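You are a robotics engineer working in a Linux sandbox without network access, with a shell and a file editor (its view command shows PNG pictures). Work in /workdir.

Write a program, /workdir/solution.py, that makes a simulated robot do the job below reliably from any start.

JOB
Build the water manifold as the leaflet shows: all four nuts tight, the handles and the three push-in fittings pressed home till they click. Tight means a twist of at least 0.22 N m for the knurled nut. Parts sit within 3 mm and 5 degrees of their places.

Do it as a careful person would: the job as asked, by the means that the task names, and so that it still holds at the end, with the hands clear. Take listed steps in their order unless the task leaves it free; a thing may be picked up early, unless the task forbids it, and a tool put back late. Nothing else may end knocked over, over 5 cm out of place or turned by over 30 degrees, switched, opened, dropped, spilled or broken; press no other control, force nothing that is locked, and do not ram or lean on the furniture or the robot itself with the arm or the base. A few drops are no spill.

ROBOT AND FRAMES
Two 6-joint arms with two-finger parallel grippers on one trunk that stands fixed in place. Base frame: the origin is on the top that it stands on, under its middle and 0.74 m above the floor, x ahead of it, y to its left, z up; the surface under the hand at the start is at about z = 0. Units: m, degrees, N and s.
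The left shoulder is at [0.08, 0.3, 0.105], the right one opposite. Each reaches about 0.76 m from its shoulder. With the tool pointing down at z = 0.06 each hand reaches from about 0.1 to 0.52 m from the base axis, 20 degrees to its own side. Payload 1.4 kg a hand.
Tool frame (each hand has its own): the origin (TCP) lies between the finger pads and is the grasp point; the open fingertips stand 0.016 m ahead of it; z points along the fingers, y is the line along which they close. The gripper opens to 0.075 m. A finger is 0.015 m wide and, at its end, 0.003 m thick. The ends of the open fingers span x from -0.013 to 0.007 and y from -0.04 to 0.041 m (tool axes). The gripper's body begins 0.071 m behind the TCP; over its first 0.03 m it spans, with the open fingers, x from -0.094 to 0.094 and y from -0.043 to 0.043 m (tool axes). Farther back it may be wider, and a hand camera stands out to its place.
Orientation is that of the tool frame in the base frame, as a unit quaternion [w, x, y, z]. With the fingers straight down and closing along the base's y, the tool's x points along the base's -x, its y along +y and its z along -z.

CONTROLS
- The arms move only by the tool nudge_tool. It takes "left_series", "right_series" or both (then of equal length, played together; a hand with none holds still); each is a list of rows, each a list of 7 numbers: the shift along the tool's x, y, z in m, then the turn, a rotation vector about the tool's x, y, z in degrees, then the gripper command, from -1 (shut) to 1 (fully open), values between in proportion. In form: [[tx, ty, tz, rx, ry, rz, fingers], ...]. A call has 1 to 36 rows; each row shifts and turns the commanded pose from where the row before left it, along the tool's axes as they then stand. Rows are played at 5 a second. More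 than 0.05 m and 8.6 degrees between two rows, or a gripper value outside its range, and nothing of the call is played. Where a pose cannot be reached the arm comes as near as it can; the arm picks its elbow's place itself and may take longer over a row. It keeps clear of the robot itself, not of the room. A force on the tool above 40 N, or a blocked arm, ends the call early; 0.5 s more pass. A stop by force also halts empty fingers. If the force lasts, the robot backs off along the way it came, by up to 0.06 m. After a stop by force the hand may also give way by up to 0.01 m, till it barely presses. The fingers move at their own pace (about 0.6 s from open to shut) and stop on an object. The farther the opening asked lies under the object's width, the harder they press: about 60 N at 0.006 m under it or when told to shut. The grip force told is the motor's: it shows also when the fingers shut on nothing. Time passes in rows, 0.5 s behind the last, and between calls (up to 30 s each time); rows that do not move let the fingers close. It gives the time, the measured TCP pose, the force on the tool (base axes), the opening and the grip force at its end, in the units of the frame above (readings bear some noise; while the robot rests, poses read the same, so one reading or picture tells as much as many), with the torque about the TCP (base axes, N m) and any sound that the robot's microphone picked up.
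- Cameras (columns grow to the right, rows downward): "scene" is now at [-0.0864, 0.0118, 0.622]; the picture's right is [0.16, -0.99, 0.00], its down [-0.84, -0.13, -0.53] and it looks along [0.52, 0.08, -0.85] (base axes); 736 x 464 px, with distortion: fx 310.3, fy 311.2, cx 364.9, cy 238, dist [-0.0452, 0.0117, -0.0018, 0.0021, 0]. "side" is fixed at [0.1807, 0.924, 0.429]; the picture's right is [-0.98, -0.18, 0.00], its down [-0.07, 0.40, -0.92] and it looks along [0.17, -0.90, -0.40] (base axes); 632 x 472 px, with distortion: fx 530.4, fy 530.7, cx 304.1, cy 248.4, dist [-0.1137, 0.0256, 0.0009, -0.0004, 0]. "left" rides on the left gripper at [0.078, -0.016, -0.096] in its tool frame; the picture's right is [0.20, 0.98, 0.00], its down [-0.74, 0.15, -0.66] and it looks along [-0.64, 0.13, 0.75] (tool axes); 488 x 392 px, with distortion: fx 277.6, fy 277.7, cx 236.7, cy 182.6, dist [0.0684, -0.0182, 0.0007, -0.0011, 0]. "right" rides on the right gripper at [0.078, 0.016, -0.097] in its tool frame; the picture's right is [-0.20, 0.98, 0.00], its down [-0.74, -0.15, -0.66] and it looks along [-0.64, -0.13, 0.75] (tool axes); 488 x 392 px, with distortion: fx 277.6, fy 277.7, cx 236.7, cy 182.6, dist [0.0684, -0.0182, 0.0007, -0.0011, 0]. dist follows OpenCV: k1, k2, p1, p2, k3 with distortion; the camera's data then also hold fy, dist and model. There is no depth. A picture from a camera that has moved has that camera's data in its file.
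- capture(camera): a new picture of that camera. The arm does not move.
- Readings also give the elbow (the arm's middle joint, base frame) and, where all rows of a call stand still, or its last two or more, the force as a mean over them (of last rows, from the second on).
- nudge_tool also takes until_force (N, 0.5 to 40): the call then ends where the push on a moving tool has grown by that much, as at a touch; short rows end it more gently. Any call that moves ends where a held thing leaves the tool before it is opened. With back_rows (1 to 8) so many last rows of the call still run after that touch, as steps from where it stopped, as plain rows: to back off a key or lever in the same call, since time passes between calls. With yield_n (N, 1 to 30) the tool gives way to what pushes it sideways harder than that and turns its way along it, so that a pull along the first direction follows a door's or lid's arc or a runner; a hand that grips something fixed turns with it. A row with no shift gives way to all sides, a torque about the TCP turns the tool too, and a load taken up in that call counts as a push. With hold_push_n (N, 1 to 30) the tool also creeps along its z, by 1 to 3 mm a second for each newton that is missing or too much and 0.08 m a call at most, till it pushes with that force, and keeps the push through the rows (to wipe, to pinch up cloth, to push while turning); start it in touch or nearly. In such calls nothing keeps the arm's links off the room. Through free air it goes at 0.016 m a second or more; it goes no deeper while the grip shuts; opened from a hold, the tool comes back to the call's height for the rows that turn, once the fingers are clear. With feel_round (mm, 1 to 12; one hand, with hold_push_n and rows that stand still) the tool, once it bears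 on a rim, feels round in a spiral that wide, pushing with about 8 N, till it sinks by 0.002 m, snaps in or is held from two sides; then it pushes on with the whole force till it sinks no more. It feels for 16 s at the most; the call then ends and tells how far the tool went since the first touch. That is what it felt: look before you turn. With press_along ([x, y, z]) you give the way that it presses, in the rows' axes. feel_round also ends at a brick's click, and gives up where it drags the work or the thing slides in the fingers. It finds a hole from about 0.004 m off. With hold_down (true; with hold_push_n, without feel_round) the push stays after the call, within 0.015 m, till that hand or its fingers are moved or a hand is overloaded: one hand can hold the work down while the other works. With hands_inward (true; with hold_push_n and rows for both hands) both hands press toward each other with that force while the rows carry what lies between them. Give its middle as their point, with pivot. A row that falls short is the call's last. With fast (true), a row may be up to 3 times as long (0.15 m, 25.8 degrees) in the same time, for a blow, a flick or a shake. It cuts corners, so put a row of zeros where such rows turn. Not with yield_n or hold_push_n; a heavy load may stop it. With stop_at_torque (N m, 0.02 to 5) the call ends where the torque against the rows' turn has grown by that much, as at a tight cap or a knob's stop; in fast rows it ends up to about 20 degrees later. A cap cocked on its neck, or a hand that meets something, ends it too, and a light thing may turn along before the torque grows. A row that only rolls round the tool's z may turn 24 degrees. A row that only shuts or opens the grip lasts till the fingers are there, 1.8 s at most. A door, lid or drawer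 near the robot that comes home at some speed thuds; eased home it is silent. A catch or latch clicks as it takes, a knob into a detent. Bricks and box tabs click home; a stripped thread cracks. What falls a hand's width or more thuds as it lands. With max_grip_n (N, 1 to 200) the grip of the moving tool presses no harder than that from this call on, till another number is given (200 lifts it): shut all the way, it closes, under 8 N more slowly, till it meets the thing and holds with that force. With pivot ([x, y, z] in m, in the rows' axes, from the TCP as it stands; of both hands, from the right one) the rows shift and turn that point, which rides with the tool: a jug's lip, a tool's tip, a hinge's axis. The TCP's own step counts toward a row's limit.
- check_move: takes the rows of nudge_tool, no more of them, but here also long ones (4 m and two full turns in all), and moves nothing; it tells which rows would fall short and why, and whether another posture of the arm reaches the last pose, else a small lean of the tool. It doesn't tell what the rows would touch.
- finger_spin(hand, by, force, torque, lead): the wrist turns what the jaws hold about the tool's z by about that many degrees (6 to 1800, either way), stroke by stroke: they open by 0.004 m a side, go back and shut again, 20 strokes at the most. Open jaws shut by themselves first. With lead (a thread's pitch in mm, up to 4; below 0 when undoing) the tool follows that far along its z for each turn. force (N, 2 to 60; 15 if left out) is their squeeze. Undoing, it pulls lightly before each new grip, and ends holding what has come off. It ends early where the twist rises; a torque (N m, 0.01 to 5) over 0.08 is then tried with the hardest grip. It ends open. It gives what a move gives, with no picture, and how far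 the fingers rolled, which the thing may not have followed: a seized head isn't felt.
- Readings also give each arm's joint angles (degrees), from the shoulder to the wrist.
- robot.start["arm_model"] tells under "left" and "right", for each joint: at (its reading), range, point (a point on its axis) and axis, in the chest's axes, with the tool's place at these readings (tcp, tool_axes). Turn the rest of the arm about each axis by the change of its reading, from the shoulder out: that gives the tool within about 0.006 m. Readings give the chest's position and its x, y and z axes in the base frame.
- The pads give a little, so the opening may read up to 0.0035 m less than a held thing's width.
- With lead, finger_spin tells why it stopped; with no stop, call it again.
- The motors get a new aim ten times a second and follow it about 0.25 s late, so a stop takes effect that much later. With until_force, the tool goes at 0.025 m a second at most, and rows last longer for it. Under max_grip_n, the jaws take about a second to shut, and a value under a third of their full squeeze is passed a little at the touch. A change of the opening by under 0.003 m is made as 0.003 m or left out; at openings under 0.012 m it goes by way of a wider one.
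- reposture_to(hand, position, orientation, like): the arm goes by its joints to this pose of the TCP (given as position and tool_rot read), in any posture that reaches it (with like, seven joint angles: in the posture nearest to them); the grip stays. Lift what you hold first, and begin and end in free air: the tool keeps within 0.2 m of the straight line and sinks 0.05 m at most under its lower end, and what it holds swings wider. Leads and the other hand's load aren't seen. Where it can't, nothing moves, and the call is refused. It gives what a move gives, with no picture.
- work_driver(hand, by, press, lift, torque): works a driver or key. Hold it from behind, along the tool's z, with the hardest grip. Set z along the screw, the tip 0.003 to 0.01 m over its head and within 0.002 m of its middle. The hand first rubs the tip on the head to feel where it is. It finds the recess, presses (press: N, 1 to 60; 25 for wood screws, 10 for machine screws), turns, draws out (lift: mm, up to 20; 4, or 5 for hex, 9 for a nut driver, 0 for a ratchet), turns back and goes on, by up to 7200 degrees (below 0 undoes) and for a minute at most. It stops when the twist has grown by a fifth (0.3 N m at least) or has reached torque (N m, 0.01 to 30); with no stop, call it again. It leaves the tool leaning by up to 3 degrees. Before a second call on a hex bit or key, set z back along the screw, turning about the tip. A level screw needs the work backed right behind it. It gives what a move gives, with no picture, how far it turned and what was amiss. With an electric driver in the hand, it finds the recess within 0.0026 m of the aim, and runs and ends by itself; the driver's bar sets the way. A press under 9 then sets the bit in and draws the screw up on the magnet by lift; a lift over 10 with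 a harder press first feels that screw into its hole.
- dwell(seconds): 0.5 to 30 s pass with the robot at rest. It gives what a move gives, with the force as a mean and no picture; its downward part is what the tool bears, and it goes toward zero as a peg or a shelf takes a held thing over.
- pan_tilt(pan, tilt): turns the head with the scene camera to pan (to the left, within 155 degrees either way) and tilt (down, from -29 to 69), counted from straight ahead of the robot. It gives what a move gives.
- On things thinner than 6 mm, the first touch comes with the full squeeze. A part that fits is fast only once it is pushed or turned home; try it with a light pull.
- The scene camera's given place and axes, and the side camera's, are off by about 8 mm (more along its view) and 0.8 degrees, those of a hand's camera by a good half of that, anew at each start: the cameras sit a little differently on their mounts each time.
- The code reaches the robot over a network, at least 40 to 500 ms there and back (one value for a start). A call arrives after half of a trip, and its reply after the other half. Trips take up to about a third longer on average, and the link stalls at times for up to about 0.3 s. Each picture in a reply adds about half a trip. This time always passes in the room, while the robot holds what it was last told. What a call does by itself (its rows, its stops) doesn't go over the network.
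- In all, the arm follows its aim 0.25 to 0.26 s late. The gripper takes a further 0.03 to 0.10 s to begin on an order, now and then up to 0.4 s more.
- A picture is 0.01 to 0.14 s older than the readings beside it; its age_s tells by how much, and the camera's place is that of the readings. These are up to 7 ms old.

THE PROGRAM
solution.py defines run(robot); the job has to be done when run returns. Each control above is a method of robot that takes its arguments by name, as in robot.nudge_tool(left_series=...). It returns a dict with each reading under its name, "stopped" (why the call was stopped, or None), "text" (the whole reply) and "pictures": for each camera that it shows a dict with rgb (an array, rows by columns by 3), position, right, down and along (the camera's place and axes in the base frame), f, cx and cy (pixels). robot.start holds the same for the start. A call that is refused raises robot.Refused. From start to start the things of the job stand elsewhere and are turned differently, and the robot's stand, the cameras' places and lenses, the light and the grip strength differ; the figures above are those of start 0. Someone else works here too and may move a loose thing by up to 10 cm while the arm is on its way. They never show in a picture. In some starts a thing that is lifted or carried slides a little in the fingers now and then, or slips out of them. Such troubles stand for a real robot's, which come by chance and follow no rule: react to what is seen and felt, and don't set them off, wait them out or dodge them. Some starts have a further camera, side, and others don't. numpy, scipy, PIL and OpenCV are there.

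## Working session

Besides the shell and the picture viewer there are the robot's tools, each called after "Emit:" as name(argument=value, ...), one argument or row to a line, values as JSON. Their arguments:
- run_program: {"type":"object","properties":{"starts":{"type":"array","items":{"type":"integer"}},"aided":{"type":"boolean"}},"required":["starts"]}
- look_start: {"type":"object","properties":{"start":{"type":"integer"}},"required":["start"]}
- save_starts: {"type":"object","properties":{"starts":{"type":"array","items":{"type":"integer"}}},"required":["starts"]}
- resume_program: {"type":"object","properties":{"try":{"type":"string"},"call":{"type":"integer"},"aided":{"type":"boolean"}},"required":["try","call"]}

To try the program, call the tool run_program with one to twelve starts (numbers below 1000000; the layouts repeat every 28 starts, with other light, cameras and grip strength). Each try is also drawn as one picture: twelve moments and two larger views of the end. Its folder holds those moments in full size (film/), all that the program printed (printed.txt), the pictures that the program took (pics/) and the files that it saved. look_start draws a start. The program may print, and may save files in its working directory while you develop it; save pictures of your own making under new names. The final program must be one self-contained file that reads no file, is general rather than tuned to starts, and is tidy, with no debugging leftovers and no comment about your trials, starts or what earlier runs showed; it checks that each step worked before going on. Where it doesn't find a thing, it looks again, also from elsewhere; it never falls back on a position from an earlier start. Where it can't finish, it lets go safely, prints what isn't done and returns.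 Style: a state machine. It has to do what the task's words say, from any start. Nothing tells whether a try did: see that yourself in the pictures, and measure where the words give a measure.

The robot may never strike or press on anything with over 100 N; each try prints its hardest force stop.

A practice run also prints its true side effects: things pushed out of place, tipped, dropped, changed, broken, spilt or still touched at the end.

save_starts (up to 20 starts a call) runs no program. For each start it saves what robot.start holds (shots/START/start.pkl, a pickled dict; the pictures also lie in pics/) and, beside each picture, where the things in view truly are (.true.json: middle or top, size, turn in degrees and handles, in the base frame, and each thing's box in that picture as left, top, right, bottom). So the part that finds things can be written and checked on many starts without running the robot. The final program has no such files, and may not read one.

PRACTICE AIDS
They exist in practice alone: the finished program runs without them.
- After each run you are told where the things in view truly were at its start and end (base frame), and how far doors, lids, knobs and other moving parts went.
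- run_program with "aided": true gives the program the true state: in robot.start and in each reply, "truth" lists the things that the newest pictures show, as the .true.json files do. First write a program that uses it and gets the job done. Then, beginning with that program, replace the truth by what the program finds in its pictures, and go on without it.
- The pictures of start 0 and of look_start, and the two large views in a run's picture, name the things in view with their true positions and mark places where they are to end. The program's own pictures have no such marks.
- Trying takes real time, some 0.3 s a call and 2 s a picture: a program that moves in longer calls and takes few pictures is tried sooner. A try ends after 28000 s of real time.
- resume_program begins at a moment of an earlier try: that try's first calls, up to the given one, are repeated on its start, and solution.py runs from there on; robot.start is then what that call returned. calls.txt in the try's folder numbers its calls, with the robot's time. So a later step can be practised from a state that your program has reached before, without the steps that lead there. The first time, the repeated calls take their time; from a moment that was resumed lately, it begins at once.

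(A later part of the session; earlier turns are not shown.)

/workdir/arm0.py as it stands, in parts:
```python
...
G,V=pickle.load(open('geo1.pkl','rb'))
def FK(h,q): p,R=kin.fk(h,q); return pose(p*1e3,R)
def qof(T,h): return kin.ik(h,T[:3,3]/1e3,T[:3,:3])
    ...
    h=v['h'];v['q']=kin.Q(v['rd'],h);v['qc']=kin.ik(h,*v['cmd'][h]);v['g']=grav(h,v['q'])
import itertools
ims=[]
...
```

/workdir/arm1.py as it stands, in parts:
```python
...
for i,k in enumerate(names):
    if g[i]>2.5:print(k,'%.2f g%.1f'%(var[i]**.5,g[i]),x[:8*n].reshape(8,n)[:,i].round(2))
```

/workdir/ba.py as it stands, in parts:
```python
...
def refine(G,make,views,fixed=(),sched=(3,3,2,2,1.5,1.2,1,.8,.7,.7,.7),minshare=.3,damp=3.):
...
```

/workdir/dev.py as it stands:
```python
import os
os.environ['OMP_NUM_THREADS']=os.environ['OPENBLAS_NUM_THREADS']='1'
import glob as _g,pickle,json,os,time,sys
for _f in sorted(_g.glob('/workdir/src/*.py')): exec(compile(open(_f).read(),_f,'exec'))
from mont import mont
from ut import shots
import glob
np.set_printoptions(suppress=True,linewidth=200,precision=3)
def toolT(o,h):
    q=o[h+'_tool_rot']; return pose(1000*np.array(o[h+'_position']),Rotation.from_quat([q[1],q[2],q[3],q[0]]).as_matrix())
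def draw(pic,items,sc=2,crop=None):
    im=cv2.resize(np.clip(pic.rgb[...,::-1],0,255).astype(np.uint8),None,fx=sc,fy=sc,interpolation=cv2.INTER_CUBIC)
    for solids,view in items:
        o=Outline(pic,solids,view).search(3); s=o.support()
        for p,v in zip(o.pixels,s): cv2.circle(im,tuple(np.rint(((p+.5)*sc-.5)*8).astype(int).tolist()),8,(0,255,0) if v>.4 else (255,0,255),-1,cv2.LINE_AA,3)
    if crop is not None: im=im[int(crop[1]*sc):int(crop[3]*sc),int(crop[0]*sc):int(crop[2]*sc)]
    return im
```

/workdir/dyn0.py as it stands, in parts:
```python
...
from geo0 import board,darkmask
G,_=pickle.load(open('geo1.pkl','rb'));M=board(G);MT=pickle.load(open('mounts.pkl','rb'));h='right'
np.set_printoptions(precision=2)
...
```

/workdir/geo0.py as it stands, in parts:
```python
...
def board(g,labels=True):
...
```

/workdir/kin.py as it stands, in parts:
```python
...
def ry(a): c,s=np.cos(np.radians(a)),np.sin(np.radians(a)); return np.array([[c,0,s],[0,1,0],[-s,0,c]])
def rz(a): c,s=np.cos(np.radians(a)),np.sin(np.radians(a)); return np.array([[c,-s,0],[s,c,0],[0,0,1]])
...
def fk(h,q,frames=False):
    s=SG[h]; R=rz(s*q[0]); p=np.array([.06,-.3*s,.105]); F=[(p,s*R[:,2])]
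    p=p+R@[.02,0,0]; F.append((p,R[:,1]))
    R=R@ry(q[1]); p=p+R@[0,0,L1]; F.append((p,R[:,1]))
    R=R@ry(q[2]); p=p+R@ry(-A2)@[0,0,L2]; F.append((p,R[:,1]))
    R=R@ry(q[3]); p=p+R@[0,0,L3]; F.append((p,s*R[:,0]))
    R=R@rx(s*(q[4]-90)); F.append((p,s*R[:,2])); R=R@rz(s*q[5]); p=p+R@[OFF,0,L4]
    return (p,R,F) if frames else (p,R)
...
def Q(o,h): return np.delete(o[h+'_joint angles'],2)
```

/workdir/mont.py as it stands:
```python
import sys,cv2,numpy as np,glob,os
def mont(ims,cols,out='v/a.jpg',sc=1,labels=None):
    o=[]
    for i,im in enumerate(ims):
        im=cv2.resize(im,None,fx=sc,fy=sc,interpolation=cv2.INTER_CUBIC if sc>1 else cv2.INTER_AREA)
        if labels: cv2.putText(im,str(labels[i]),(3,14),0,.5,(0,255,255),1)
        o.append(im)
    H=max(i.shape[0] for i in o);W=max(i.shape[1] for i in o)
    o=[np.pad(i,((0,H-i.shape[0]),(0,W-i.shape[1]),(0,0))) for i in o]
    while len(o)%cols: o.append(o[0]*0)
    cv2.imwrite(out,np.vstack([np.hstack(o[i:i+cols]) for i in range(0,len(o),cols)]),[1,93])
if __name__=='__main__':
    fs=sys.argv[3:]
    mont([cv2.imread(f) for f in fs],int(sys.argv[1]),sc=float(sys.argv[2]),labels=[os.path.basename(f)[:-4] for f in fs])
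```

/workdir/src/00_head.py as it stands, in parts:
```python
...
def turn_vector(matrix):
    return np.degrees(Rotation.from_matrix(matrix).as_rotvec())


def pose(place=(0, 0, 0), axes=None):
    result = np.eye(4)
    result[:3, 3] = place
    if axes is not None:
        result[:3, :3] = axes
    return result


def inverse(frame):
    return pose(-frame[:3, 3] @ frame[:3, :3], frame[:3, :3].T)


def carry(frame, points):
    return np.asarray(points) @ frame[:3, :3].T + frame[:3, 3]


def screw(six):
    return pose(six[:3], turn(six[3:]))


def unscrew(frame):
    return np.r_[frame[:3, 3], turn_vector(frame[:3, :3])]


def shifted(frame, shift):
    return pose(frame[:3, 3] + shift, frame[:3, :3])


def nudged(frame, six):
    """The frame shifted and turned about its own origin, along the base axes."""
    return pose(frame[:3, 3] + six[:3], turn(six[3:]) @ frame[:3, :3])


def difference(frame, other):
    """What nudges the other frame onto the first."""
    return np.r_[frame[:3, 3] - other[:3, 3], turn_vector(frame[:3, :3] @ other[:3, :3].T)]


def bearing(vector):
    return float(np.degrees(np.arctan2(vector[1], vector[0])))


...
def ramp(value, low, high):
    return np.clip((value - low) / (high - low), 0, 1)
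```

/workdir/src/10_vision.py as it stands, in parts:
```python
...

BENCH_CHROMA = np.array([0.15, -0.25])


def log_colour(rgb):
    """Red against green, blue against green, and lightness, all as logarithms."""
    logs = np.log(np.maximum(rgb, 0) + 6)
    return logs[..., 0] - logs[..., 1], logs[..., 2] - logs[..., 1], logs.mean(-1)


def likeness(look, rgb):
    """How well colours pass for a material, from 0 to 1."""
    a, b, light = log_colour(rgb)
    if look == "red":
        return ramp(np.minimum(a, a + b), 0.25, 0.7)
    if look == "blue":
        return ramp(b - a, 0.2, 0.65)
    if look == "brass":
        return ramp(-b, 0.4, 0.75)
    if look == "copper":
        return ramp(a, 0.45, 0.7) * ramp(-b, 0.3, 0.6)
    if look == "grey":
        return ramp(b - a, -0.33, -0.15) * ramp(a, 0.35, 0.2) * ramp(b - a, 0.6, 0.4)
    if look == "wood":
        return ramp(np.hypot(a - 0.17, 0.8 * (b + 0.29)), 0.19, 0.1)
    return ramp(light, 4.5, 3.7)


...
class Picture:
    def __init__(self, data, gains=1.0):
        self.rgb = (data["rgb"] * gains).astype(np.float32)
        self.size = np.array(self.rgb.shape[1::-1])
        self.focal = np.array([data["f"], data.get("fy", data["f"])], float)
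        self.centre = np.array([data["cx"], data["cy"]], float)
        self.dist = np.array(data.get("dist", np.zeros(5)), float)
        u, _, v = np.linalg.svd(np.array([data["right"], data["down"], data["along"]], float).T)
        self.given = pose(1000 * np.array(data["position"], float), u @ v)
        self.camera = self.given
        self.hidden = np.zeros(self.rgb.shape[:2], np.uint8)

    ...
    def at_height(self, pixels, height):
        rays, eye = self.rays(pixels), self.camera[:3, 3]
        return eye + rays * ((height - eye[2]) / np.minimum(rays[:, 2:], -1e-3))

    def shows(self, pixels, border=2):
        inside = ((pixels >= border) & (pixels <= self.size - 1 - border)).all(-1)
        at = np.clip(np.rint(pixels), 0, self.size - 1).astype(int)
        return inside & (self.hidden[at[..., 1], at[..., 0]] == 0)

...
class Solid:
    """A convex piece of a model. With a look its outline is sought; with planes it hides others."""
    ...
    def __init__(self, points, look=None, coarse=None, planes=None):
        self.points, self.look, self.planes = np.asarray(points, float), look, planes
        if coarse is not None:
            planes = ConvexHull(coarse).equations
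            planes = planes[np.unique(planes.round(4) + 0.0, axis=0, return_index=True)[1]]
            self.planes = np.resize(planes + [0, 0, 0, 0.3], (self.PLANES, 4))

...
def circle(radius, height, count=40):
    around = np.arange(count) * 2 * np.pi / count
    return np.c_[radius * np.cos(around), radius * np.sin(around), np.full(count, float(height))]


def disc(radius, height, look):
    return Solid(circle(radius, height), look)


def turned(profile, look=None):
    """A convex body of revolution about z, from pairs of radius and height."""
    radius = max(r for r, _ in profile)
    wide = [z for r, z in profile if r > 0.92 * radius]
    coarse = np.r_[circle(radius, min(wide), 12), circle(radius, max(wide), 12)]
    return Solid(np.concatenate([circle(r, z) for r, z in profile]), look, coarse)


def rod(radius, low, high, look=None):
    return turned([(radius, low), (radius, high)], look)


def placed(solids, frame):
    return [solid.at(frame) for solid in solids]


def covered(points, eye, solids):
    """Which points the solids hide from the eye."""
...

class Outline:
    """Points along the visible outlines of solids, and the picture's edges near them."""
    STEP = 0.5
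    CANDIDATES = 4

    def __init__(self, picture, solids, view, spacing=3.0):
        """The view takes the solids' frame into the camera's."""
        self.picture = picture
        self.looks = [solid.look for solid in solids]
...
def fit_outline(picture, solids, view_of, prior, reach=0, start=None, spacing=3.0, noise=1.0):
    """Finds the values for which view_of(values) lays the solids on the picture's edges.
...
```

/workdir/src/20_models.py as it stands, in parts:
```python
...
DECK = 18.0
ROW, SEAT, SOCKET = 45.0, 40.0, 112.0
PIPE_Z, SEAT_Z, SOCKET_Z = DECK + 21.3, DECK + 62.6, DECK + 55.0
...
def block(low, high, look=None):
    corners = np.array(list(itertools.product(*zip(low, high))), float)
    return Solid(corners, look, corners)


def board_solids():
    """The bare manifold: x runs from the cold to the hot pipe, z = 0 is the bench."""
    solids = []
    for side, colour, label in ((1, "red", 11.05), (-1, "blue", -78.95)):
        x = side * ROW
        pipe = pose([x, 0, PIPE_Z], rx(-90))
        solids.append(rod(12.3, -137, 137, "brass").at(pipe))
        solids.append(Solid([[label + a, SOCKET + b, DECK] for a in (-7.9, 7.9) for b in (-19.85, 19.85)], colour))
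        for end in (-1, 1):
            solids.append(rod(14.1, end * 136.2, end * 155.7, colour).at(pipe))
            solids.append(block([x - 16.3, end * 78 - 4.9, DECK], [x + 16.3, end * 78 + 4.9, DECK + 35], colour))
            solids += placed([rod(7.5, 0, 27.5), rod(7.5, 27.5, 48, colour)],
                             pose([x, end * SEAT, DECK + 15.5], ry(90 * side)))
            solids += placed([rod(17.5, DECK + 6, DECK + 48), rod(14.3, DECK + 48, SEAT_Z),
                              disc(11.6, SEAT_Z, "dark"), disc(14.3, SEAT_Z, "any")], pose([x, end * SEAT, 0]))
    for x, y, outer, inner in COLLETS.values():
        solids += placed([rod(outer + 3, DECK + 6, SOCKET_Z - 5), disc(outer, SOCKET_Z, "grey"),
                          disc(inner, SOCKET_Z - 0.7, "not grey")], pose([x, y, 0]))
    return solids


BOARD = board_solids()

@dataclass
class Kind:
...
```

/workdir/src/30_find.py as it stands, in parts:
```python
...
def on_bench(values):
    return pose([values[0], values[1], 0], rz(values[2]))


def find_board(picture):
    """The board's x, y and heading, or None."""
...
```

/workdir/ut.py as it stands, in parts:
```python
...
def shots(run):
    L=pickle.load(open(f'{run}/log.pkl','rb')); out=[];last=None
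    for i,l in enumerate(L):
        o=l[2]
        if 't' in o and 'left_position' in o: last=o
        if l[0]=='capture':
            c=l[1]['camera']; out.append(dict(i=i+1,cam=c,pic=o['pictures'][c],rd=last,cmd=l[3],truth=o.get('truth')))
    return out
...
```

View /workdir/v/a.jpg

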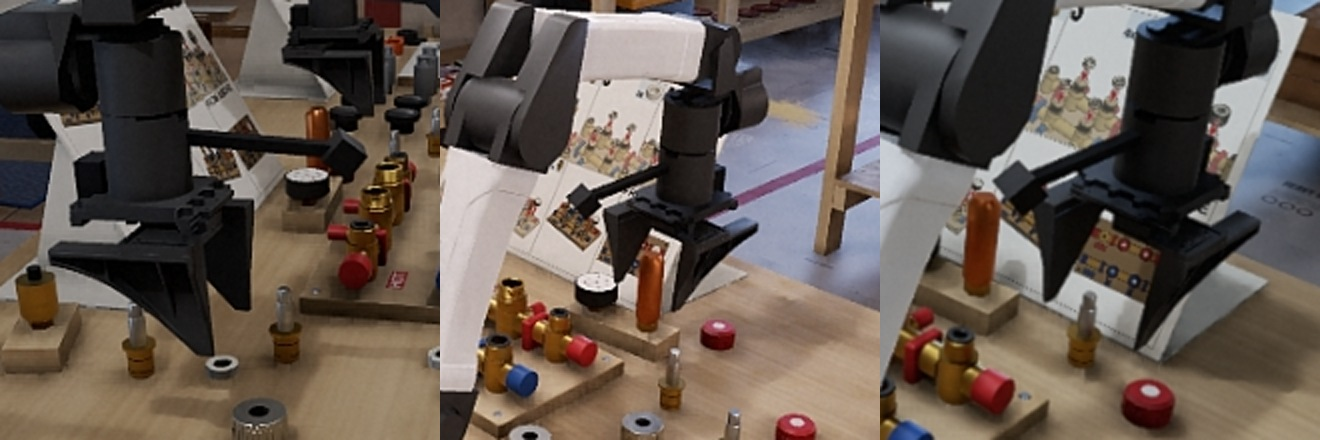

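```bash
cd /workdir && cat > arm2.py <<'E'
exec(open('arm0.py').read().split('import itertools')[0])
MT=pickle.load(open('mounts.pkl','rb'))
CN={}
for st in(0,1,4,9):
  for h in('left','right'):
    A=np.array([unscrew(v['C']) for v in V if v['st']==st and v['h']==h]);CN[st,h]=screw(np.median(A,0));print(st,h,np.median(A,0),A.std(0))
def run(mode,use):
  for v in V:
    T0=toolT(v['rd'],v['h']);v['T']=T0@v['C']@inverse(CN[v['st'],v['h']]) if mode=='cam' else T0 if mode=='rd' else FK(v['h'],kin.Q(v['rd'],v['h']));v['q']=qof(v['T'],v['h'])
  def cols(v):
    h=v['h'];p,R,F=kin.fk(h,v['q'],True);p=p*1e3;F=[(a*1e3,b) for a,b in F];d=np.pi/180
    rot=lambda at,ax:np.r_[np.cross(ax,p-at)*d,ax]
    J=[rot(*f) for f in F];q=v['q'];c={}
    for k in range(3): e=np.eye(3)[k];c['bt%d'%k]=np.r_[e,0,0,0];c['tt%d'%k]=np.r_[R[:,k],0,0,0];c['tr%d'%k]=rot(p,R[:,k])
    for k in range(2): c['br%d'%k]=rot(F[0][0],np.eye(3)[k])
    for j in range(6): c['off%d'%j]=J[j];c['hy%d'%j]=J[j]*np.tanh((q-v['qc'])[j]/.2)
    for j in(1,2,3,4): c['grav%d'%j]=J[j]*v['g'][j];c['sg%d'%j]=J[j]*np.tanh(v['g'][j]/.05)
    return {k:x for k,x in c.items() if k[:-1] in use}
  names=list(cols(V[0]));n=len(names);sts=[0,1,4,9];N=8*n+13;Hs=np.zeros((N,N));bs=np.zeros(N);rows=[]
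  for v in V:
    B=pose([310,-100,0]);T=B@inverse(v['view'])@inverse(MT[v['st'],v['h']]);r=difference(T,v['T'])
    J=np.zeros((6,N));k=sts.index(v['st']);a=2*k+(v['h']=='left');J[:,a*n:(a+1)*n]=np.array(list(cols(v).values())).T
    J[0,8*n+3*k]=J[1,8*n+3*k+1]=J[2,-1]=-1;J[:,8*n+3*k+2]=-np.r_[np.cross(UP,T[:3,3]-B[:3,3])*np.pi/180,UP];rows.append((J,r))
  sd=np.array([.3,.3,.3,.08,.08,.08])
  for J,r in rows: Hs+=J.T@(J/sd[:,None]**2);bs+=J.T@(r/sd**2)
  var=np.ones(n)
  for it in range(150):
    S=np.linalg.inv(Hs+np.diag(1/np.r_[np.tile(var,8),np.tile([25,25,1],4),100]));x=S@bs
    g=(1-np.diag(S)[:8*n].reshape(8,n)/var).sum(0);var=np.maximum((x[:8*n].reshape(8,n)**2).sum(0)/np.maximum(g,1e-9),1e-8)
  print(mode,use,'rms',np.std([r-J@x for J,r in rows],0),'board',x[8*n:].round(1))
  return names,var,g,x,n
for m in('rd','jt'): run(m,('off','grav','hy','tt','tr','bt','br'))
run('cam',('off',));run('cam',('off','grav'));run('cam',('off','grav','tt','tr'));run('cam',('off','grav','tt','tr','hy','sg'))
names,var,g,x,n=run('cam',('off','grav','hy','sg','tt','tr','bt','br'))
for i,k in enumerate(names):
    if g[i]>1.5:print(k,'%.2f g%.1f'%(var[i]**.5,g[i]),x[:8*n].reshape(8,n)[:,i].round(2))
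print(np.array([v['g'] for v in V]).mean(0),np.array([v['g'] for v in V]).std(0))
E
python3 arm2.py
```

```text
0 left [ 77.676 -15.891 -96.787 -34.272 -27.928  74.715] [0.513 0.731 0.183 0.057 0.083 0.105]
0 right [ 78.799  16.478 -97.026 -29.478 -36.192  96.855] [0.54  0.728 0.238 0.092 0.077 0.07 ]
1 left [ 78.039 -16.588 -97.024 -34.355 -27.949  74.698] [0.774 0.391 0.21  0.069 0.08  0.094]
1 right [ 77.6    16.736 -96.991 -29.501 -36.224  96.794] [0.576 0.737 0.213 0.087 0.097 0.117]
4 left [ 77.902 -16.04  -96.667 -34.364 -28.013  74.719] [0.326 0.619 0.196 0.04  0.06  0.086]
4 right [ 78.603  16.8   -96.917 -29.509 -36.279  96.829] [0.465 0.582 0.164 0.064 0.058 0.064]
9 left [ 77.601 -16.893 -96.923 -34.371 -27.991  74.744] [0.808 0.555 0.209 0.092 0.074 0.098]
9 right [ 77.643  16.656 -97.    -29.519 -36.307  96.902] [0.722 0.706 0.222 0.097 0.106 0.103]
rd ('off', 'grav', 'hy', 'tt', 'tr', 'bt', 'br') rms [0.533 0.497 0.367 0.121 0.123 0.142] board [-4.2  1.5  0.1  8.3  2.2  0.5 -1.   4.3  0.8 -0.8  0.3 -0.2  7.5]
jt ('off', 'grav', 'hy', 'tt', 'tr', 'bt', 'br') rms [0.567 0.524 0.406 0.114 0.115 0.136] board [-4.2  1.5  0.1  8.   2.6  0.6 -1.5  4.3  0.8 -0.6  0.3 -0.2  7.8]
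cam ('off',) rms [1.15  0.825 0.931 0.263 0.139 0.164] board [-5.4 -1.4 -0.3 11.8  6.7  1.2 -0.   5.1  0.9  2.   3.5 -0.6  8.8]
cam ('off', 'grav') rms [0.981 0.747 0.851 0.226 0.166 0.166] board [-4.4 -3.3 -0.5 10.3  6.3  1.1 -1.2  3.7  0.7 -0.3  3.5 -0.5  7.3]
cam ('off', 'grav', 'tt', 'tr') rms [0.66  0.653 0.749 0.197 0.141 0.161] board [-4.  -3.1 -0.5 11.2  5.1  0.8 -0.9  3.5  0.8  1.1  2.  -0.7  7.8]
cam ('off', 'grav', 'tt', 'tr', 'hy', 'sg') rms [0.626 0.567 0.709 0.179 0.132 0.134] board [-2.9 -2.6 -0.5 11.7  5.6  0.8 -0.5  4.   0.9  1.5  2.3 -0.6  7.8]
cam ('off', 'grav', 'hy', 'sg', 'tt', 'tr', 'bt', 'br') rms [0.488 0.459 0.348 0.106 0.108 0.109] board [-3.9  0.7  0.1  7.1  1.8  0.4 -1.3  3.   0.7 -1.1  0.  -0.1  8.2]
bt0 3.14 g2.8 [ 2.63 -1.08 -4.07  1.28 -0.63  1.13  0.39  0.04]
tt0 0.86 g7.8 [ 0.43 -1.31 -0.85 -0.6   0.11 -0.45 -0.85 -1.35]
tr0 0.15 g7.8 [ 0.07  0.07  0.17 -0.03  0.18 -0.06  0.26 -0.15]
bt1 4.69 g5.1 [ 1.07 -1.72 -4.05  2.42  0.09 -2.77 -6.29  6.28]
tt1 0.75 g7.8 [ 0.65 -0.24  0.69 -0.92  1.02 -0.15  0.9  -0.86]
tr1 0.10 g6.6 [-0.06  0.18  0.09  0.06 -0.04  0.05 -0.1   0.02]
bt2 0.99 g3.4 [-0.42  0.59  0.33  0.19 -0.64 -0.64  1.17 -0.68]
tt2 0.55 g2.2 [-0.17 -0.35 -0.29  0.13  0.27  0.38 -0.44 -0.07]
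br0 0.32 g7.0 [-0.03 -0.2  -0.21 -0.37  0.18 -0.25 -0.36 -0.52]
br1 1.24 g7.9 [-0.97 -1.46 -1.37 -1.18 -1.17 -0.71 -0.52 -1.91]
off0 0.63 g6.3 [ 0.13  0.69 -0.02 -0.68  0.6   0.42 -0.69 -0.72]
hy0 0.13 g7.8 [ 0.14  0.1   0.15  0.15  0.07 -0.01  0.1   0.19]
off1 0.64 g3.8 [-0.02  0.5   0.15  0.69  0.12 -0.03  0.08  0.9 ]
hy1 0.02 g5.8 [ 0.03 -0.01  0.    0.01  0.04  0.02  0.01  0.01]
off2 0.39 g3.5 [ 0.48  0.29  0.23 -0.22  0.17  0.32  0.07  0.01]
hy2 0.01 g2.0 [-0.01  0.01 -0.01  0.   -0.   -0.   -0.   -0.  ]
off3 1.35 g7.9 [ 0.2   0.64 -3.35 -0.44 -0.87  1.25  0.2   0.17]
off4 1.98 g8.0 [ 0.19  2.6  -2.16 -1.01  0.2   2.85 -2.46 -2.12]
hy4 0.07 g6.6 [-0.09 -0.06  0.01 -0.01 -0.01 -0.07  0.01  0.11]
off5 2.59 g8.0 [-0.85 -0.77  1.41  0.69  2.39 -0.    4.08  5.25]
hy5 0.09 g7.4 [0.13 0.07 0.02 0.03 0.12 0.14 0.06 0.03]
grav1 0.04 g7.2 [0.03 0.02 0.05 0.01 0.04 0.04 0.04 0.03]
sg1 0.64 g3.8 [-0.02  0.5   0.15  0.69  0.12 -0.03  0.08  0.9 ]
sg2 0.39 g3.5 [ 0.48  0.29  0.23 -0.22  0.17  0.32  0.07  0.01]
grav3 0.43 g7.2 [0.4  0.38 0.3  0.32 0.42 0.51 0.54 0.35]
sg3 0.03 g2.1 [ 0.03  0.    0.01 -0.    0.02  0.    0.03  0.01]
grav4 2.32 g7.1 [ 1.13 -0.81  3.89  2.17  2.21  0.97  1.86  2.67]
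[ 0.     6.016  4.426  0.15   0.002 -0.   ] [0.    1.518 0.153 0.165 0.041 0.007]
```

```bash
cd /workdir && df -h . | tail -1 && python3 -c "
from ut import *
S=shots('runs/005_start0')
C=[(14,230,150,70),(17,230,150,70),(17,70,260,70),(21,225,140,50),(24,230,140,60),(12,240,90,70),(11,235,235,90),(26,250,100,70),(10,240,210,60),(9,270,110,70)]
ims=[]
for i,x,y,r in C:
    im=cv2.getRectSubPix(S[i]['pic']['rgb'][...,::-1].copy(),(2*r,2*r),(x,y));ims.append(cv2.resize(im[::-1,::-1],(320,320),interpolation=cv2.INTER_CUBIC))
mont(ims,5)
"
```

```text
/dev/vda        252G  1.9G   80G   3% /
```

View /workdir/v/a.jpg

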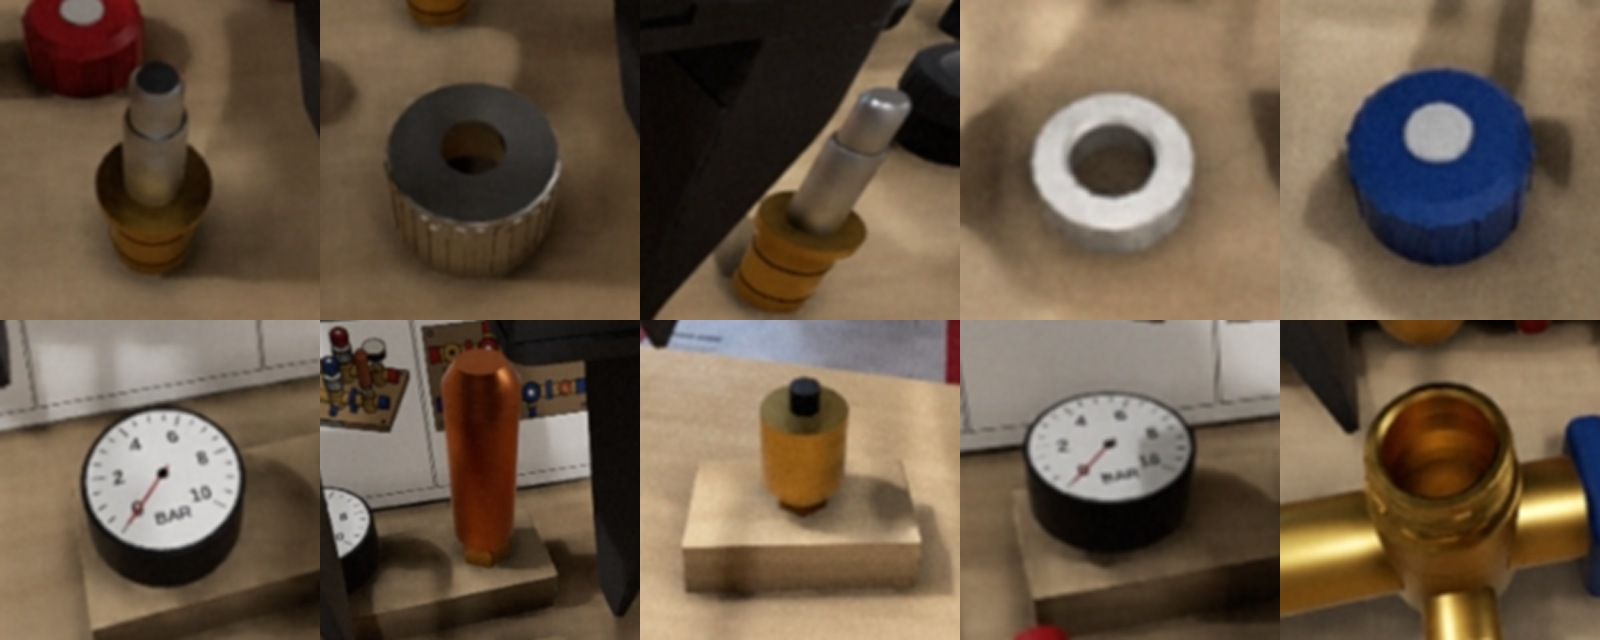

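```bash
cd /workdir && python3 -c "
from dev import *
ims=[]
for st in (1,9):
    S=[s for s in shots(f'runs/006_start{st}') if s['cam']=='scene'];print([s['rd']['head pan, tilt'] for s in S],S[0]['pic']['f'])
    ims.append(S[0]['pic']['rgb'][0:400,:,::-1].copy())
mont(ims,1,sc=1.9)
"
```

```text
[[0.0, 58.1], [29.9, 60.0], [-30.0, 57.9]] 300.7
[[-0.1, 58.0], [29.9, 60.0], [-30.0, 58.0]] 338.9
```

View /workdir/v/a.jpg

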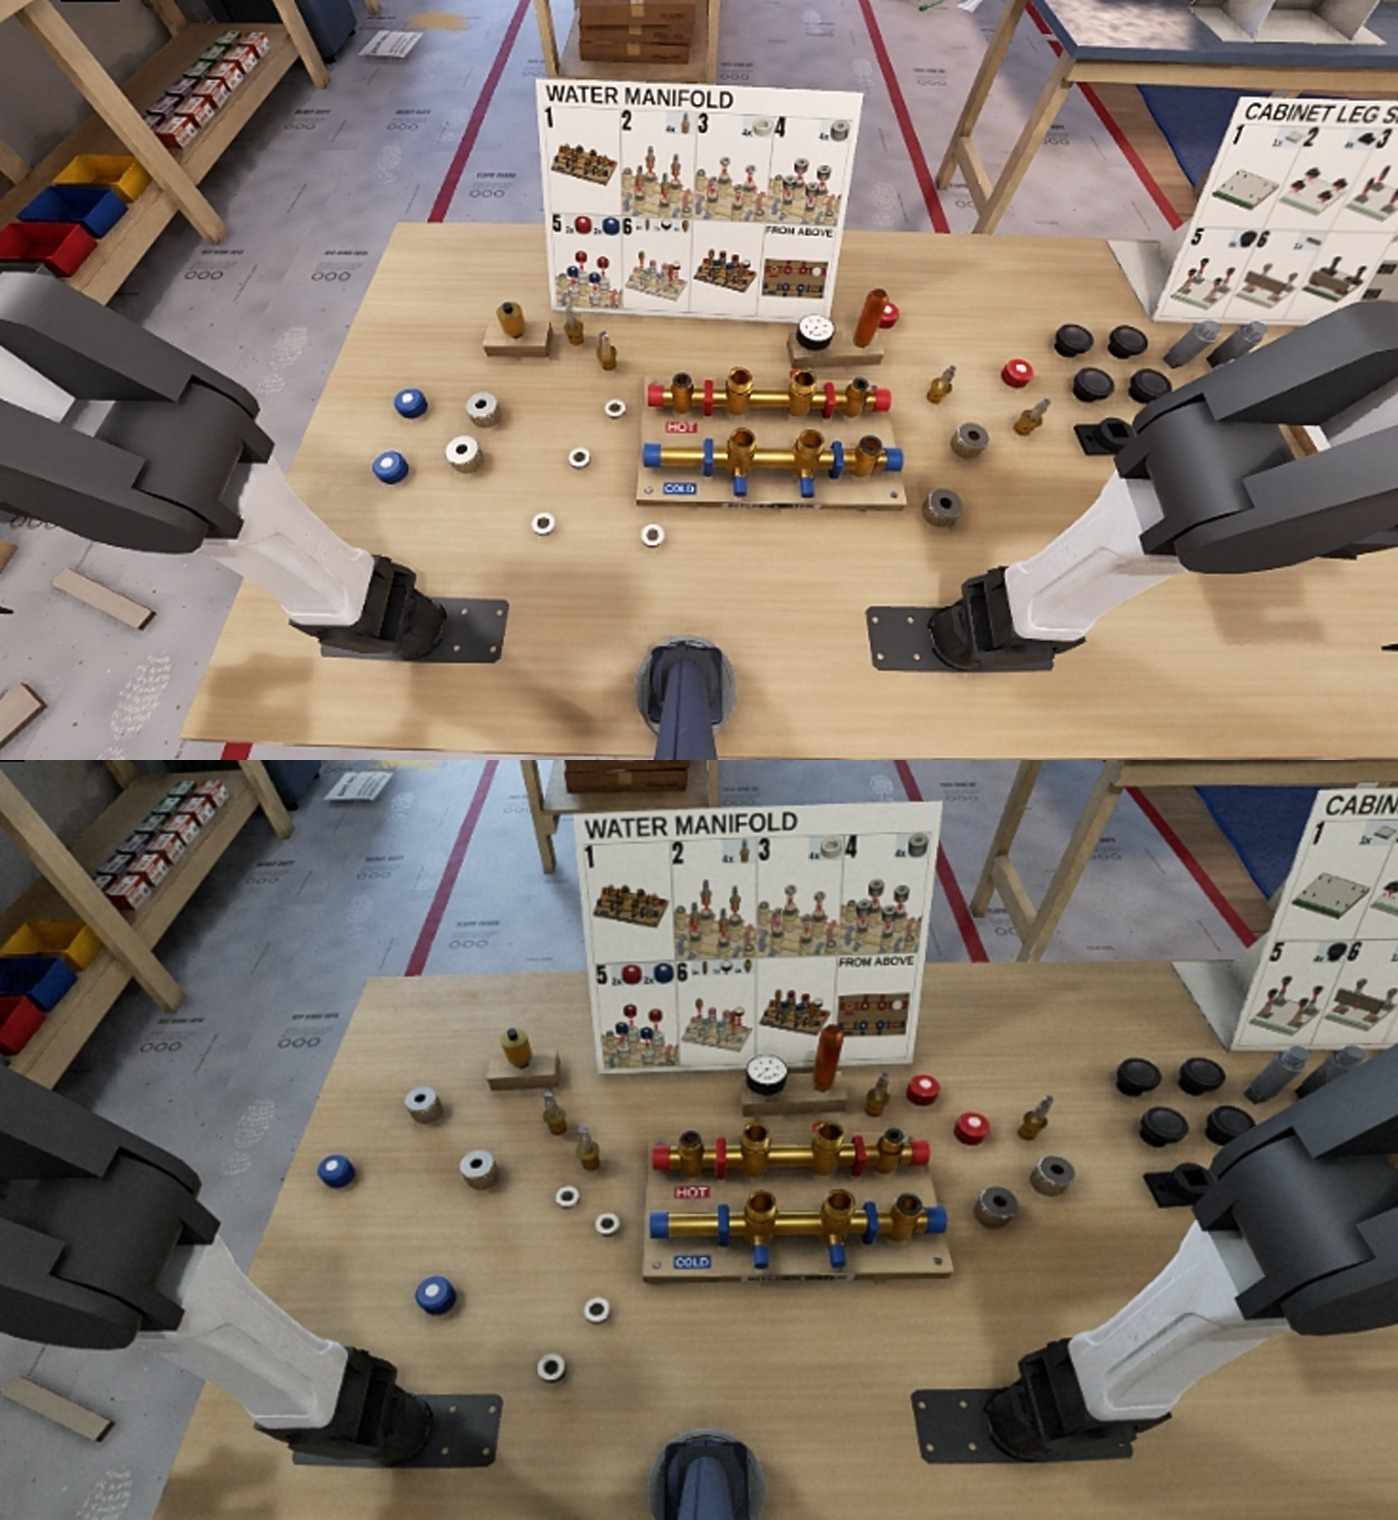

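```bash
cd /workdir && python3 - <<'E'
import re
s=open('src/10_vision.py').read()
s=s.replace('''BENCH_CHROMA = np.array([0.15, -0.25])
''','''BENCH_COLOUR = np.array([0.16, -0.28, 5.0])
''')
s=s.replace('''def likeness(look, rgb):
    """How well colours pass for a material, from 0 to 1."""
    a, b, light = log_colour(rgb)
''','''def balanced(rgb):
    """The picture with its colour cast and brightness taken out, judged by the wooden bench."""
    colours = np.stack(log_colour(rgb[::4, ::4].astype(float)), -1).reshape(-1, 3)
    bench = BENCH_COLOUR
    for width in (0.15, 0.1, 0.07, 0.05, 0.05):
        weight = np.exp(-0.5 * (norm(colours[:, :2] - bench[:2], axis=1) / width) ** 2) * ramp(colours[:, 2], 3.6, 4.2)
        weight *= ramp(colours[:, 0] - colours[:, 1], 0.12, 0.22)
        bench = (weight @ colours + 20 * BENCH_COLOUR) / (weight.sum() + 20)
    a, b, light = BENCH_COLOUR - bench
    return (rgb * np.exp(light + np.array([a, 0, b]) - (a + b) / 3)).astype(np.float32)


def likeness(look, rgb):
    """How well colours pass for a material, from 0 to 1."""
    if look.startswith("not "):
        return 1 - likeness(look[4:], rgb)
    a, b, light = log_colour(rgb)
    if look == "light":
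        return light / 6
''')
s=s.replace('''    def __init__(self, data, gains=1.0):
        self.rgb = (data["rgb"] * gains).astype(np.float32)''','''    def __init__(self, data):
        self.rgb = balanced(np.asarray(data["rgb"]))''')
open('src/10_vision.py','w').write(s)
E
cat > lf0.py <<'E'
from ba import *
def make(G):
    w,h=G['w'],G['h']
    return placed([Solid([[0,y,z] for y in(-w/2,w/2) for z in(G['z0'],h)],'any')],pose(axes=ry(G['lean'])))
S=[s for s in shots('runs/006_start1') if s['cam']=='scene'];pic=Picture(S[0]['pic'])
B,f=find_board(pic);B0=on_bench([B[0,3],B[1,3],bearing(B[:3,0])]);pic.camera=B0@inverse(B)@pic.camera
foot=pic.at_height(np.array([[555,312],[832,324]])/1.9,0);print(foot,norm(foot[0]-foot[1]))
for z in(180,200,220,240):t=pic.at_height(np.array([[537,80],[863,93]])/1.9,z);print(z,t.ravel(),norm(t[0]-t[1]))
A=[]
for st in range(28):
    if st==22: continue
    d=pickle.load(open(f'shots/{st}/start.pkl','rb'));pic=Picture(d['pictures']['scene']);r=find_board(pic)
    if r: A.append(np.r_[r[0][:3,3],turn_vector(r[0][:3,:3]@rz(-bearing(r[0][:3,0])))[:2],bearing(r[0][:3,0]),r[1].share])
    else: print(st,'none')
A=np.array(A);print(A[[0,1,2,12,25]],np.median(A,0),A.std(0),A.min(0))
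E
python3 lf0.py
```

```text
[[ 559.829  212.552    0.   ]
 [ 537.784 -211.443    0.   ]] 424.56787703099303
180 [ 892.467  251.943  180.     858.946 -264.766  180.   ] 517.7956297538165
200 [ 849.329  241.078  200.     817.29  -252.797  200.   ] 494.9132652243958
220 [ 806.192  230.213  220.     775.634 -240.828  220.   ] 472.0309006949752
240 [ 763.055  219.348  240.     733.979 -228.859  240.   ] 449.14853616555456
[[ 312.071  -95.233  -12.216   -0.179    0.449    0.465    0.69 ]
 [ 323.944  -92.774   -9.828    0.952   -0.349   -0.648    0.668]
 [ 357.749 -203.11   -15.725    0.41     0.175   44.955    0.614]
 [ 366.933 -203.17    -3.446    0.276    0.181   44.257    0.695]
 [ 378.673 -208.691   -0.768   -0.636   -0.074   45.473    0.607]] [310.698 -96.707  -0.768   0.195   0.181   0.215   0.695] [30.895 38.526  8.489  0.427  0.33  14.095  0.049] [ 244.632 -208.691  -15.725   -0.83    -0.584   -0.932    0.607]
```

```bash
cd /workdir && cat > src/30_find.py <<'E'
# ---------------------------------------------------------------------------- finding things

class Overview:
    """A picture laid flat on level planes, over a grid of places on the bench."""

    def __init__(self, picture, low, high, cell):
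        self.picture, self.cell = picture, cell
        self.grid = np.stack(np.meshgrid(*(np.arange(a, b, cell) for a, b in zip(low, high)), indexing="ij"), -1)
        way = picture.camera[:2, 3] - self.grid
        self.toward_eye = way / (norm(way, axis=-1, keepdims=True) + 1)
        self.layers = {}

    def layer(self, look, height, forward=0.0):
        if (height, forward) not in self.layers:
            points = np.dstack([self.grid + forward * self.toward_eye, np.full(self.grid.shape[:2], height)])
            pixels = self.picture.pixels(points)
            self.layers[height, forward] = self.picture.colours(pixels), self.picture.shows(pixels)
        colours, shown = self.layers[height, forward]
        return (likeness(look, colours) * shown).astype(np.float32)

    def moved(self, layer, offset):
        matrix = np.array([[1, 0, -offset[1] / self.cell], [0, 1, -offset[0] / self.cell]])
        return cv2.warpAffine(layer, matrix, layer.shape[::-1])

    def around(self, look, height, radius):
        """The likeness at eight points round each place, in rising order."""
        layer = self.layer(look, height)
        return np.sort([self.moved(layer, point) for point in circle(radius, 0, 8)], 0)

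    def cue(self, where, look, height, radius):
        if where == "wall":
            return cv2.GaussianBlur(self.layer(look, height, radius), (0, 0), 0.25 * radius / self.cell)
        if where == "hole":
            middle = cv2.GaussianBlur(self.layer(look, height), (0, 0), 2.0 / self.cell)
            return ramp(self.around(look, height, radius)[:3].mean(0) - middle, 0.01, 0.09)
        return self.around(look, height, radius)[:6].mean(0)

    def peaks(self, score, least, apart, most):
        score, found = score.copy(), []
        while len(found) < most and score.max() > least:
            place = self.grid[np.unravel_index(score.argmax(), score.shape)]
            found.append((place, float(score.max())))
            score[norm(self.grid - place, axis=-1) < apart] = 0
        return found

    def locate(self, marks, headings):
        """The pose on the bench at which most marks (look, x, y, z) show their look."""
        layers = {(look, z): cv2.GaussianBlur(self.layer(look, z), (0, 0), 1.2) for look, _, _, z in marks}
        found = []
        for heading in headings:
            score = sum(self.moved(layers[look, z], rz(heading) @ [x, y, 0]) for look, x, y, z in marks)
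            found.append((score.max(), *self.grid[np.unravel_index(score.argmax(), score.shape)], heading))
        return np.array(max(found)[1:])

    def candidates(self, kind, scenery, most):
        """Places where a part of this kind seems to stand, each with a score from 0 to 1, the best first."""
        cues = [self.cue(where, look, kind.rest + z, radius) for where, look, z, radius in kind.cues]
        score = np.maximum(np.prod(cues, 0), 0) ** (1 / len(cues))
        score *= ramp(self.around("wood", kind.rest + 5, kind.radius + 16)[4:].mean(0), 0.1, 0.7)
        found = []
        for place, strength in self.peaks(score, 0.15, 14, 8 * most):
            frame = pose([*place, kind.rest])
            axis = carry(frame, [[0, 0, 0.7 * kind.height], [0, 0, kind.height]])
            if len(found) == most or covered(axis, self.picture.camera[:3, 3], scenery).all():
                continue
            if gaps(pose([*place, 5])[None, :3, 3], scenery)[0] < kind.radius / 2:
                continue
            view = inverse(self.picture.camera)
            fit = fit_outline(self.picture, kind.solids, lambda v: view @ shifted(frame, [*v, 0]),
                              np.eye(2) * 3.0 ** 2, spacing=1.5)
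            found.append((strength * fit.share, place + fit.values))
        return sorted(found, key=lambda one: -one[0])


def on_bench(values):
    return pose([values[0], values[1], 0], rz(values[2]))


def find_board(picture):
    marks = [(look, side * ROW, y, PIPE_Z + 4) for side, colour in ((1, "red"), (-1, "blue"))
             for look, ys in ((colour, (-146, -78, 78, 146)), ("brass", (-112, -40, 0, 40, 112))) for y in ys]
    return Overview(picture, (-100, -600), (800, 600), 5.0).locate(marks, range(-180, 180, 3))


def find_leaflet(picture, board):
    half, slope = LEAFLET_WIDTH / 2, np.tan(np.radians(LEAFLET_LEAN))
    marks = []
    for look, inward in (("grey", 9), ("wood", -9)):
        marks += [(look, inward, y, 0) for y in np.linspace(20 - half, half - 20, 14)]
        marks += [(look, z * slope, end * (half - inward), z) for end in (-1, 1) for z in (15, 35, 55, 75)]
    middle = carry(on_bench(board), [250, 0, 0])[:2]
    return Overview(picture, middle - 260, middle + 260, 4.0).locate(marks, board[2] + np.arange(-16, 17, 2))


E
python3 - <<'E'
s=open('/workdir/src/10_vision.py').read()
s=s.replace('''class Outline:''','''def gaps(points, solids):
    """How far each point is from the nearest solid, at the least."""
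    planes = np.array([solid.planes for solid in solids if solid.planes is not None], np.float32).reshape(-1, 4)
    beyond = planes[:, :3] @ points.T.astype(np.float32) + planes[:, 3:]
    return beyond.reshape(-1, Solid.PLANES, len(points)).max(1).min(0, initial=1e3)


class Outline:''',1)
open('/workdir/src/10_vision.py','w').write(s)
s=open('/workdir/src/20_models.py').read()
s=s[:s.index('@dataclass')].replace('''    solids = []
    for side''','''    solids = [block([-100, -160, 0], [100, 160, DECK])]
    for side''')+'''@dataclass(eq=False)
class Kind:
    """A sort of part, a body of revolution with z = 0 at its lower end."""
    name: str
    solids: list
    cues: list          # what a search looks for: where, look, height, radius
    radius: float
    height: float
    rest: float = 0.0   # height of its lower end where it waits


def handle(colour):
    return Kind(colour + " handle", [turned([(19, 0), (19, 19), (16, 22)], colour), disc(6.5, 22, "not " + colour)],
                [("top", colour, 21, 13), ("top", "not " + colour, 22, 2)], 19, 22)


CARTRIDGE = Kind("cartridge", [rod(11, 0, 24, "brass"), rod(14, 24, 27, "brass"), rod(6.5, 27, 54, "any"),
                               turned([(5.5, 54), (5.5, 64), (4, 66)], "any")],
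                 [("wall", "brass", 8, 11), ("wall", "brass", 18, 11), ("top", "not brass", 60, 2)], 14, 66)
RING = Kind("ring", [rod(13.5, 0, 9), disc(13.5, 9, "not dark"), disc(7.5, 9, "dark")],
            [("top", "grey", 9, 10.5), ("hole", "light", 9, 10.5)], 13.5, 9)
NUT = Kind("nut", [turned([(20, 0), (20, 25)], "any"), disc(18.5, 27, "grey"), disc(7.5, 27, "dark")],
           [("top", "grey", 27, 14), ("hole", "light", 27, 14)], 20, 27)
RED, BLUE = handle("red"), handle("blue")
GAUGE = Kind("gauge", [rod(25, 32, 52, "dark"), disc(23.5, 52, "not dark")],
             [("top", "grey", 52, 16), ("top", "not dark", 52, 16), ("wall", "dark", 42, 25)], 25, 52, 8)
VENT = Kind("vent", [rod(15, 28, 62, "brass"), rod(5, 62, 70, "dark")],
            [("wall", "brass", 38, 15), ("wall", "brass", 54, 15), ("wall", "dark", 67, 5)], 15, 70, 8)
ARRESTER = Kind("arrester", [turned([(9, 28), (14, 34), (14, 102), (9, 108)], "copper")],
                [("wall", "copper", z, 14) for z in (42, 70, 96)], 14, 108, 8)
KINDS = (CARTRIDGE, RING, NUT, RED, BLUE, GAUGE, VENT, ARRESTER)

LEAFLET_WIDTH, LEAFLET_LENGTH, LEAFLET_LEAN = 424.0, 303.0, 30.0


def leaflet_solids():
    """The card on its stand: its foot lies along y and it leans toward +x."""
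    face = carry(pose(axes=ry(LEAFLET_LEAN)),
                 [[0, end * LEAFLET_WIDTH / 2, z] for end in (-1, 1) for z in (0, LEAFLET_LENGTH)])
    stand = np.r_[face, face * [1.6, 1, 0]]
    return [Solid(face, "any"), Solid(stand, coarse=stand)]


LEAFLET = leaflet_solids()


'''
open('/workdir/src/20_models.py','w').write(s)
E
cat >> dev.py <<'E'
def scene_pic(data):
    pic=Picture(data);b=find_board(pic);B=on_bench(b)
    f=fit_outline(pic,BOARD,lambda v:inverse(pic.camera)@nudged(B,v),np.diag([10,10,10,.5,.5,3])**2,reach=9,spacing=2)
    B=nudged(B,f.values);b=np.array([B[0,3],B[1,3],bearing(B[:3,0])]);pic.camera=on_bench(b)@inverse(B)@pic.camera
    return pic,b,f
def start_of(st): return pickle.load(open(f'shots/{st}/start.pkl','rb'))
STARTS=[s for s in range(28) if s!=22]
E
cat > lf0.py <<'E'
from ba import *
def make(G):
    w,h=G['w'],G['h']
    return placed([Solid([[0,y,z] for y in(-w/2,w/2) for z in(G['z0'],h)],'any')],pose(axes=ry(G['lean'])))
V=[]
for st in STARTS:
    pic,b,f=scene_pic(start_of(st)['pictures']['scene']);l=find_leaflet(pic,b)
    V.append(dict(pic=pic,st=st,b=b,l=l,view_of=lambda v,pic=pic,l=l:inverse(pic.camera)@shifted(on_bench(l+v[:3]),[0,0,v[3]]),prior=np.diag([6,6,1.5,3])**2,reach=6))
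G=refine(dict(w=424.,h=303.,lean=30.,z0=0.),make,V,fixed=('z0',))
for v in V:
    L=inverse(on_bench(v['b']))@on_bench(v['l']+v['v'][:3]);print(v['st'],L[:2,3].round(),'%.1f'%bearing(L[:3,0]),v['v'].round(),'%.2f'%v['fit'].share,end=' | ')
E
python3 lf0.py
```

```text
3.0:0.625/0.47 3.0:0.630/0.33 2.0:0.628/0.21 2.0:0.626/0.23 1.5:0.625/0.20 1.2:0.628/0.24 1.0:0.630/0.23 0.8:0.629/0.15 0.7:0.635/0.09 0.7:0.632/0.08 0.7:0.634/0.06 
w=423.77?, h=302.87, lean=29.85
0 [214. -25.] 0.5 [ 0. -1.  1.  1.] 0.89 | 1 [219.  -6.] -3.3 [0. 2. 1. 2.] 0.66 | 2 [230. 108.] -0.1 [ 2. -2. -0.  2.] 0.98 | 3 [223.  23.] -0.9 [ 0.  2. -1.  1.] 0.94 | 4 [219.  -6.] -1.4 [1. 2. 1. 1.] 0.54 | 5 [235.  -9.] 0.6 [ 1.  4.  1. -0.] 0.52 | 6 [210.  33.] 2.2 [ 0.  1. -2. -1.] 0.95 | 7 [221.   8.] 0.0 [-1.  8.  0. -1.] 0.69 | 8 [439. -25.] 0.2 [ 5.  0. -2.  1.] 0.40 | 9 [223.  25.] 1.7 [ 5. -4. -0. -1.] 0.90 | 10 [231.  -1.] -0.1 [ 5.  7.  2. -2.] 0.63 | 11 [230.   7.] -1.7 [ 4.  3.  2. -0.] 0.63 | 12 [219. 121.] -1.0 [ 5. -3.  1.  2.] 0.96 | 13 [225. -10.] 1.1 [-1. -6. -1. -0.] 0.52 | 14 [235. -21.] -0.0 [ 1. -5. -0.  1.] 0.62 | 15 [230.  39.] 2.7 [-1. -9. -1. -2.] 0.60 | 16 [227.  54.] -2.1 [ 1.  2. -0.  1.] 0.59 | 17 [238. -27.] 2.0 [ 1.  0. -0.  1.] 0.44 | 18 [228.  44.] -0.4 [ 2. -8. -0. -0.] 0.62 | 19 [231.  -4.] 1.8 [ 1.  0. -0. -1.] 0.64 | 20 [221.  -7.] -2.6 [ 3.  5.  1. -0.] 0.68 | 21 [232.  -8.] 0.1 [2. 8. 0. 1.] 0.53 | 23 [228.   2.] -1.5 [ 2. -2.  1. -1.] 0.63 | 24 [230. -29.] -0.0 [-4. -5. -0.  3.] 0.55 | 25 [230. -21.] 2.5 [ 4. -1.  0.  0.] 0.66 | 26 [221.  22.] -2.6 [-4.  3. -1.  1.] 0.98 | 27 [224.  -6.] 0.6 [-2. -1. -1. -0.] 0.64 | 
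```

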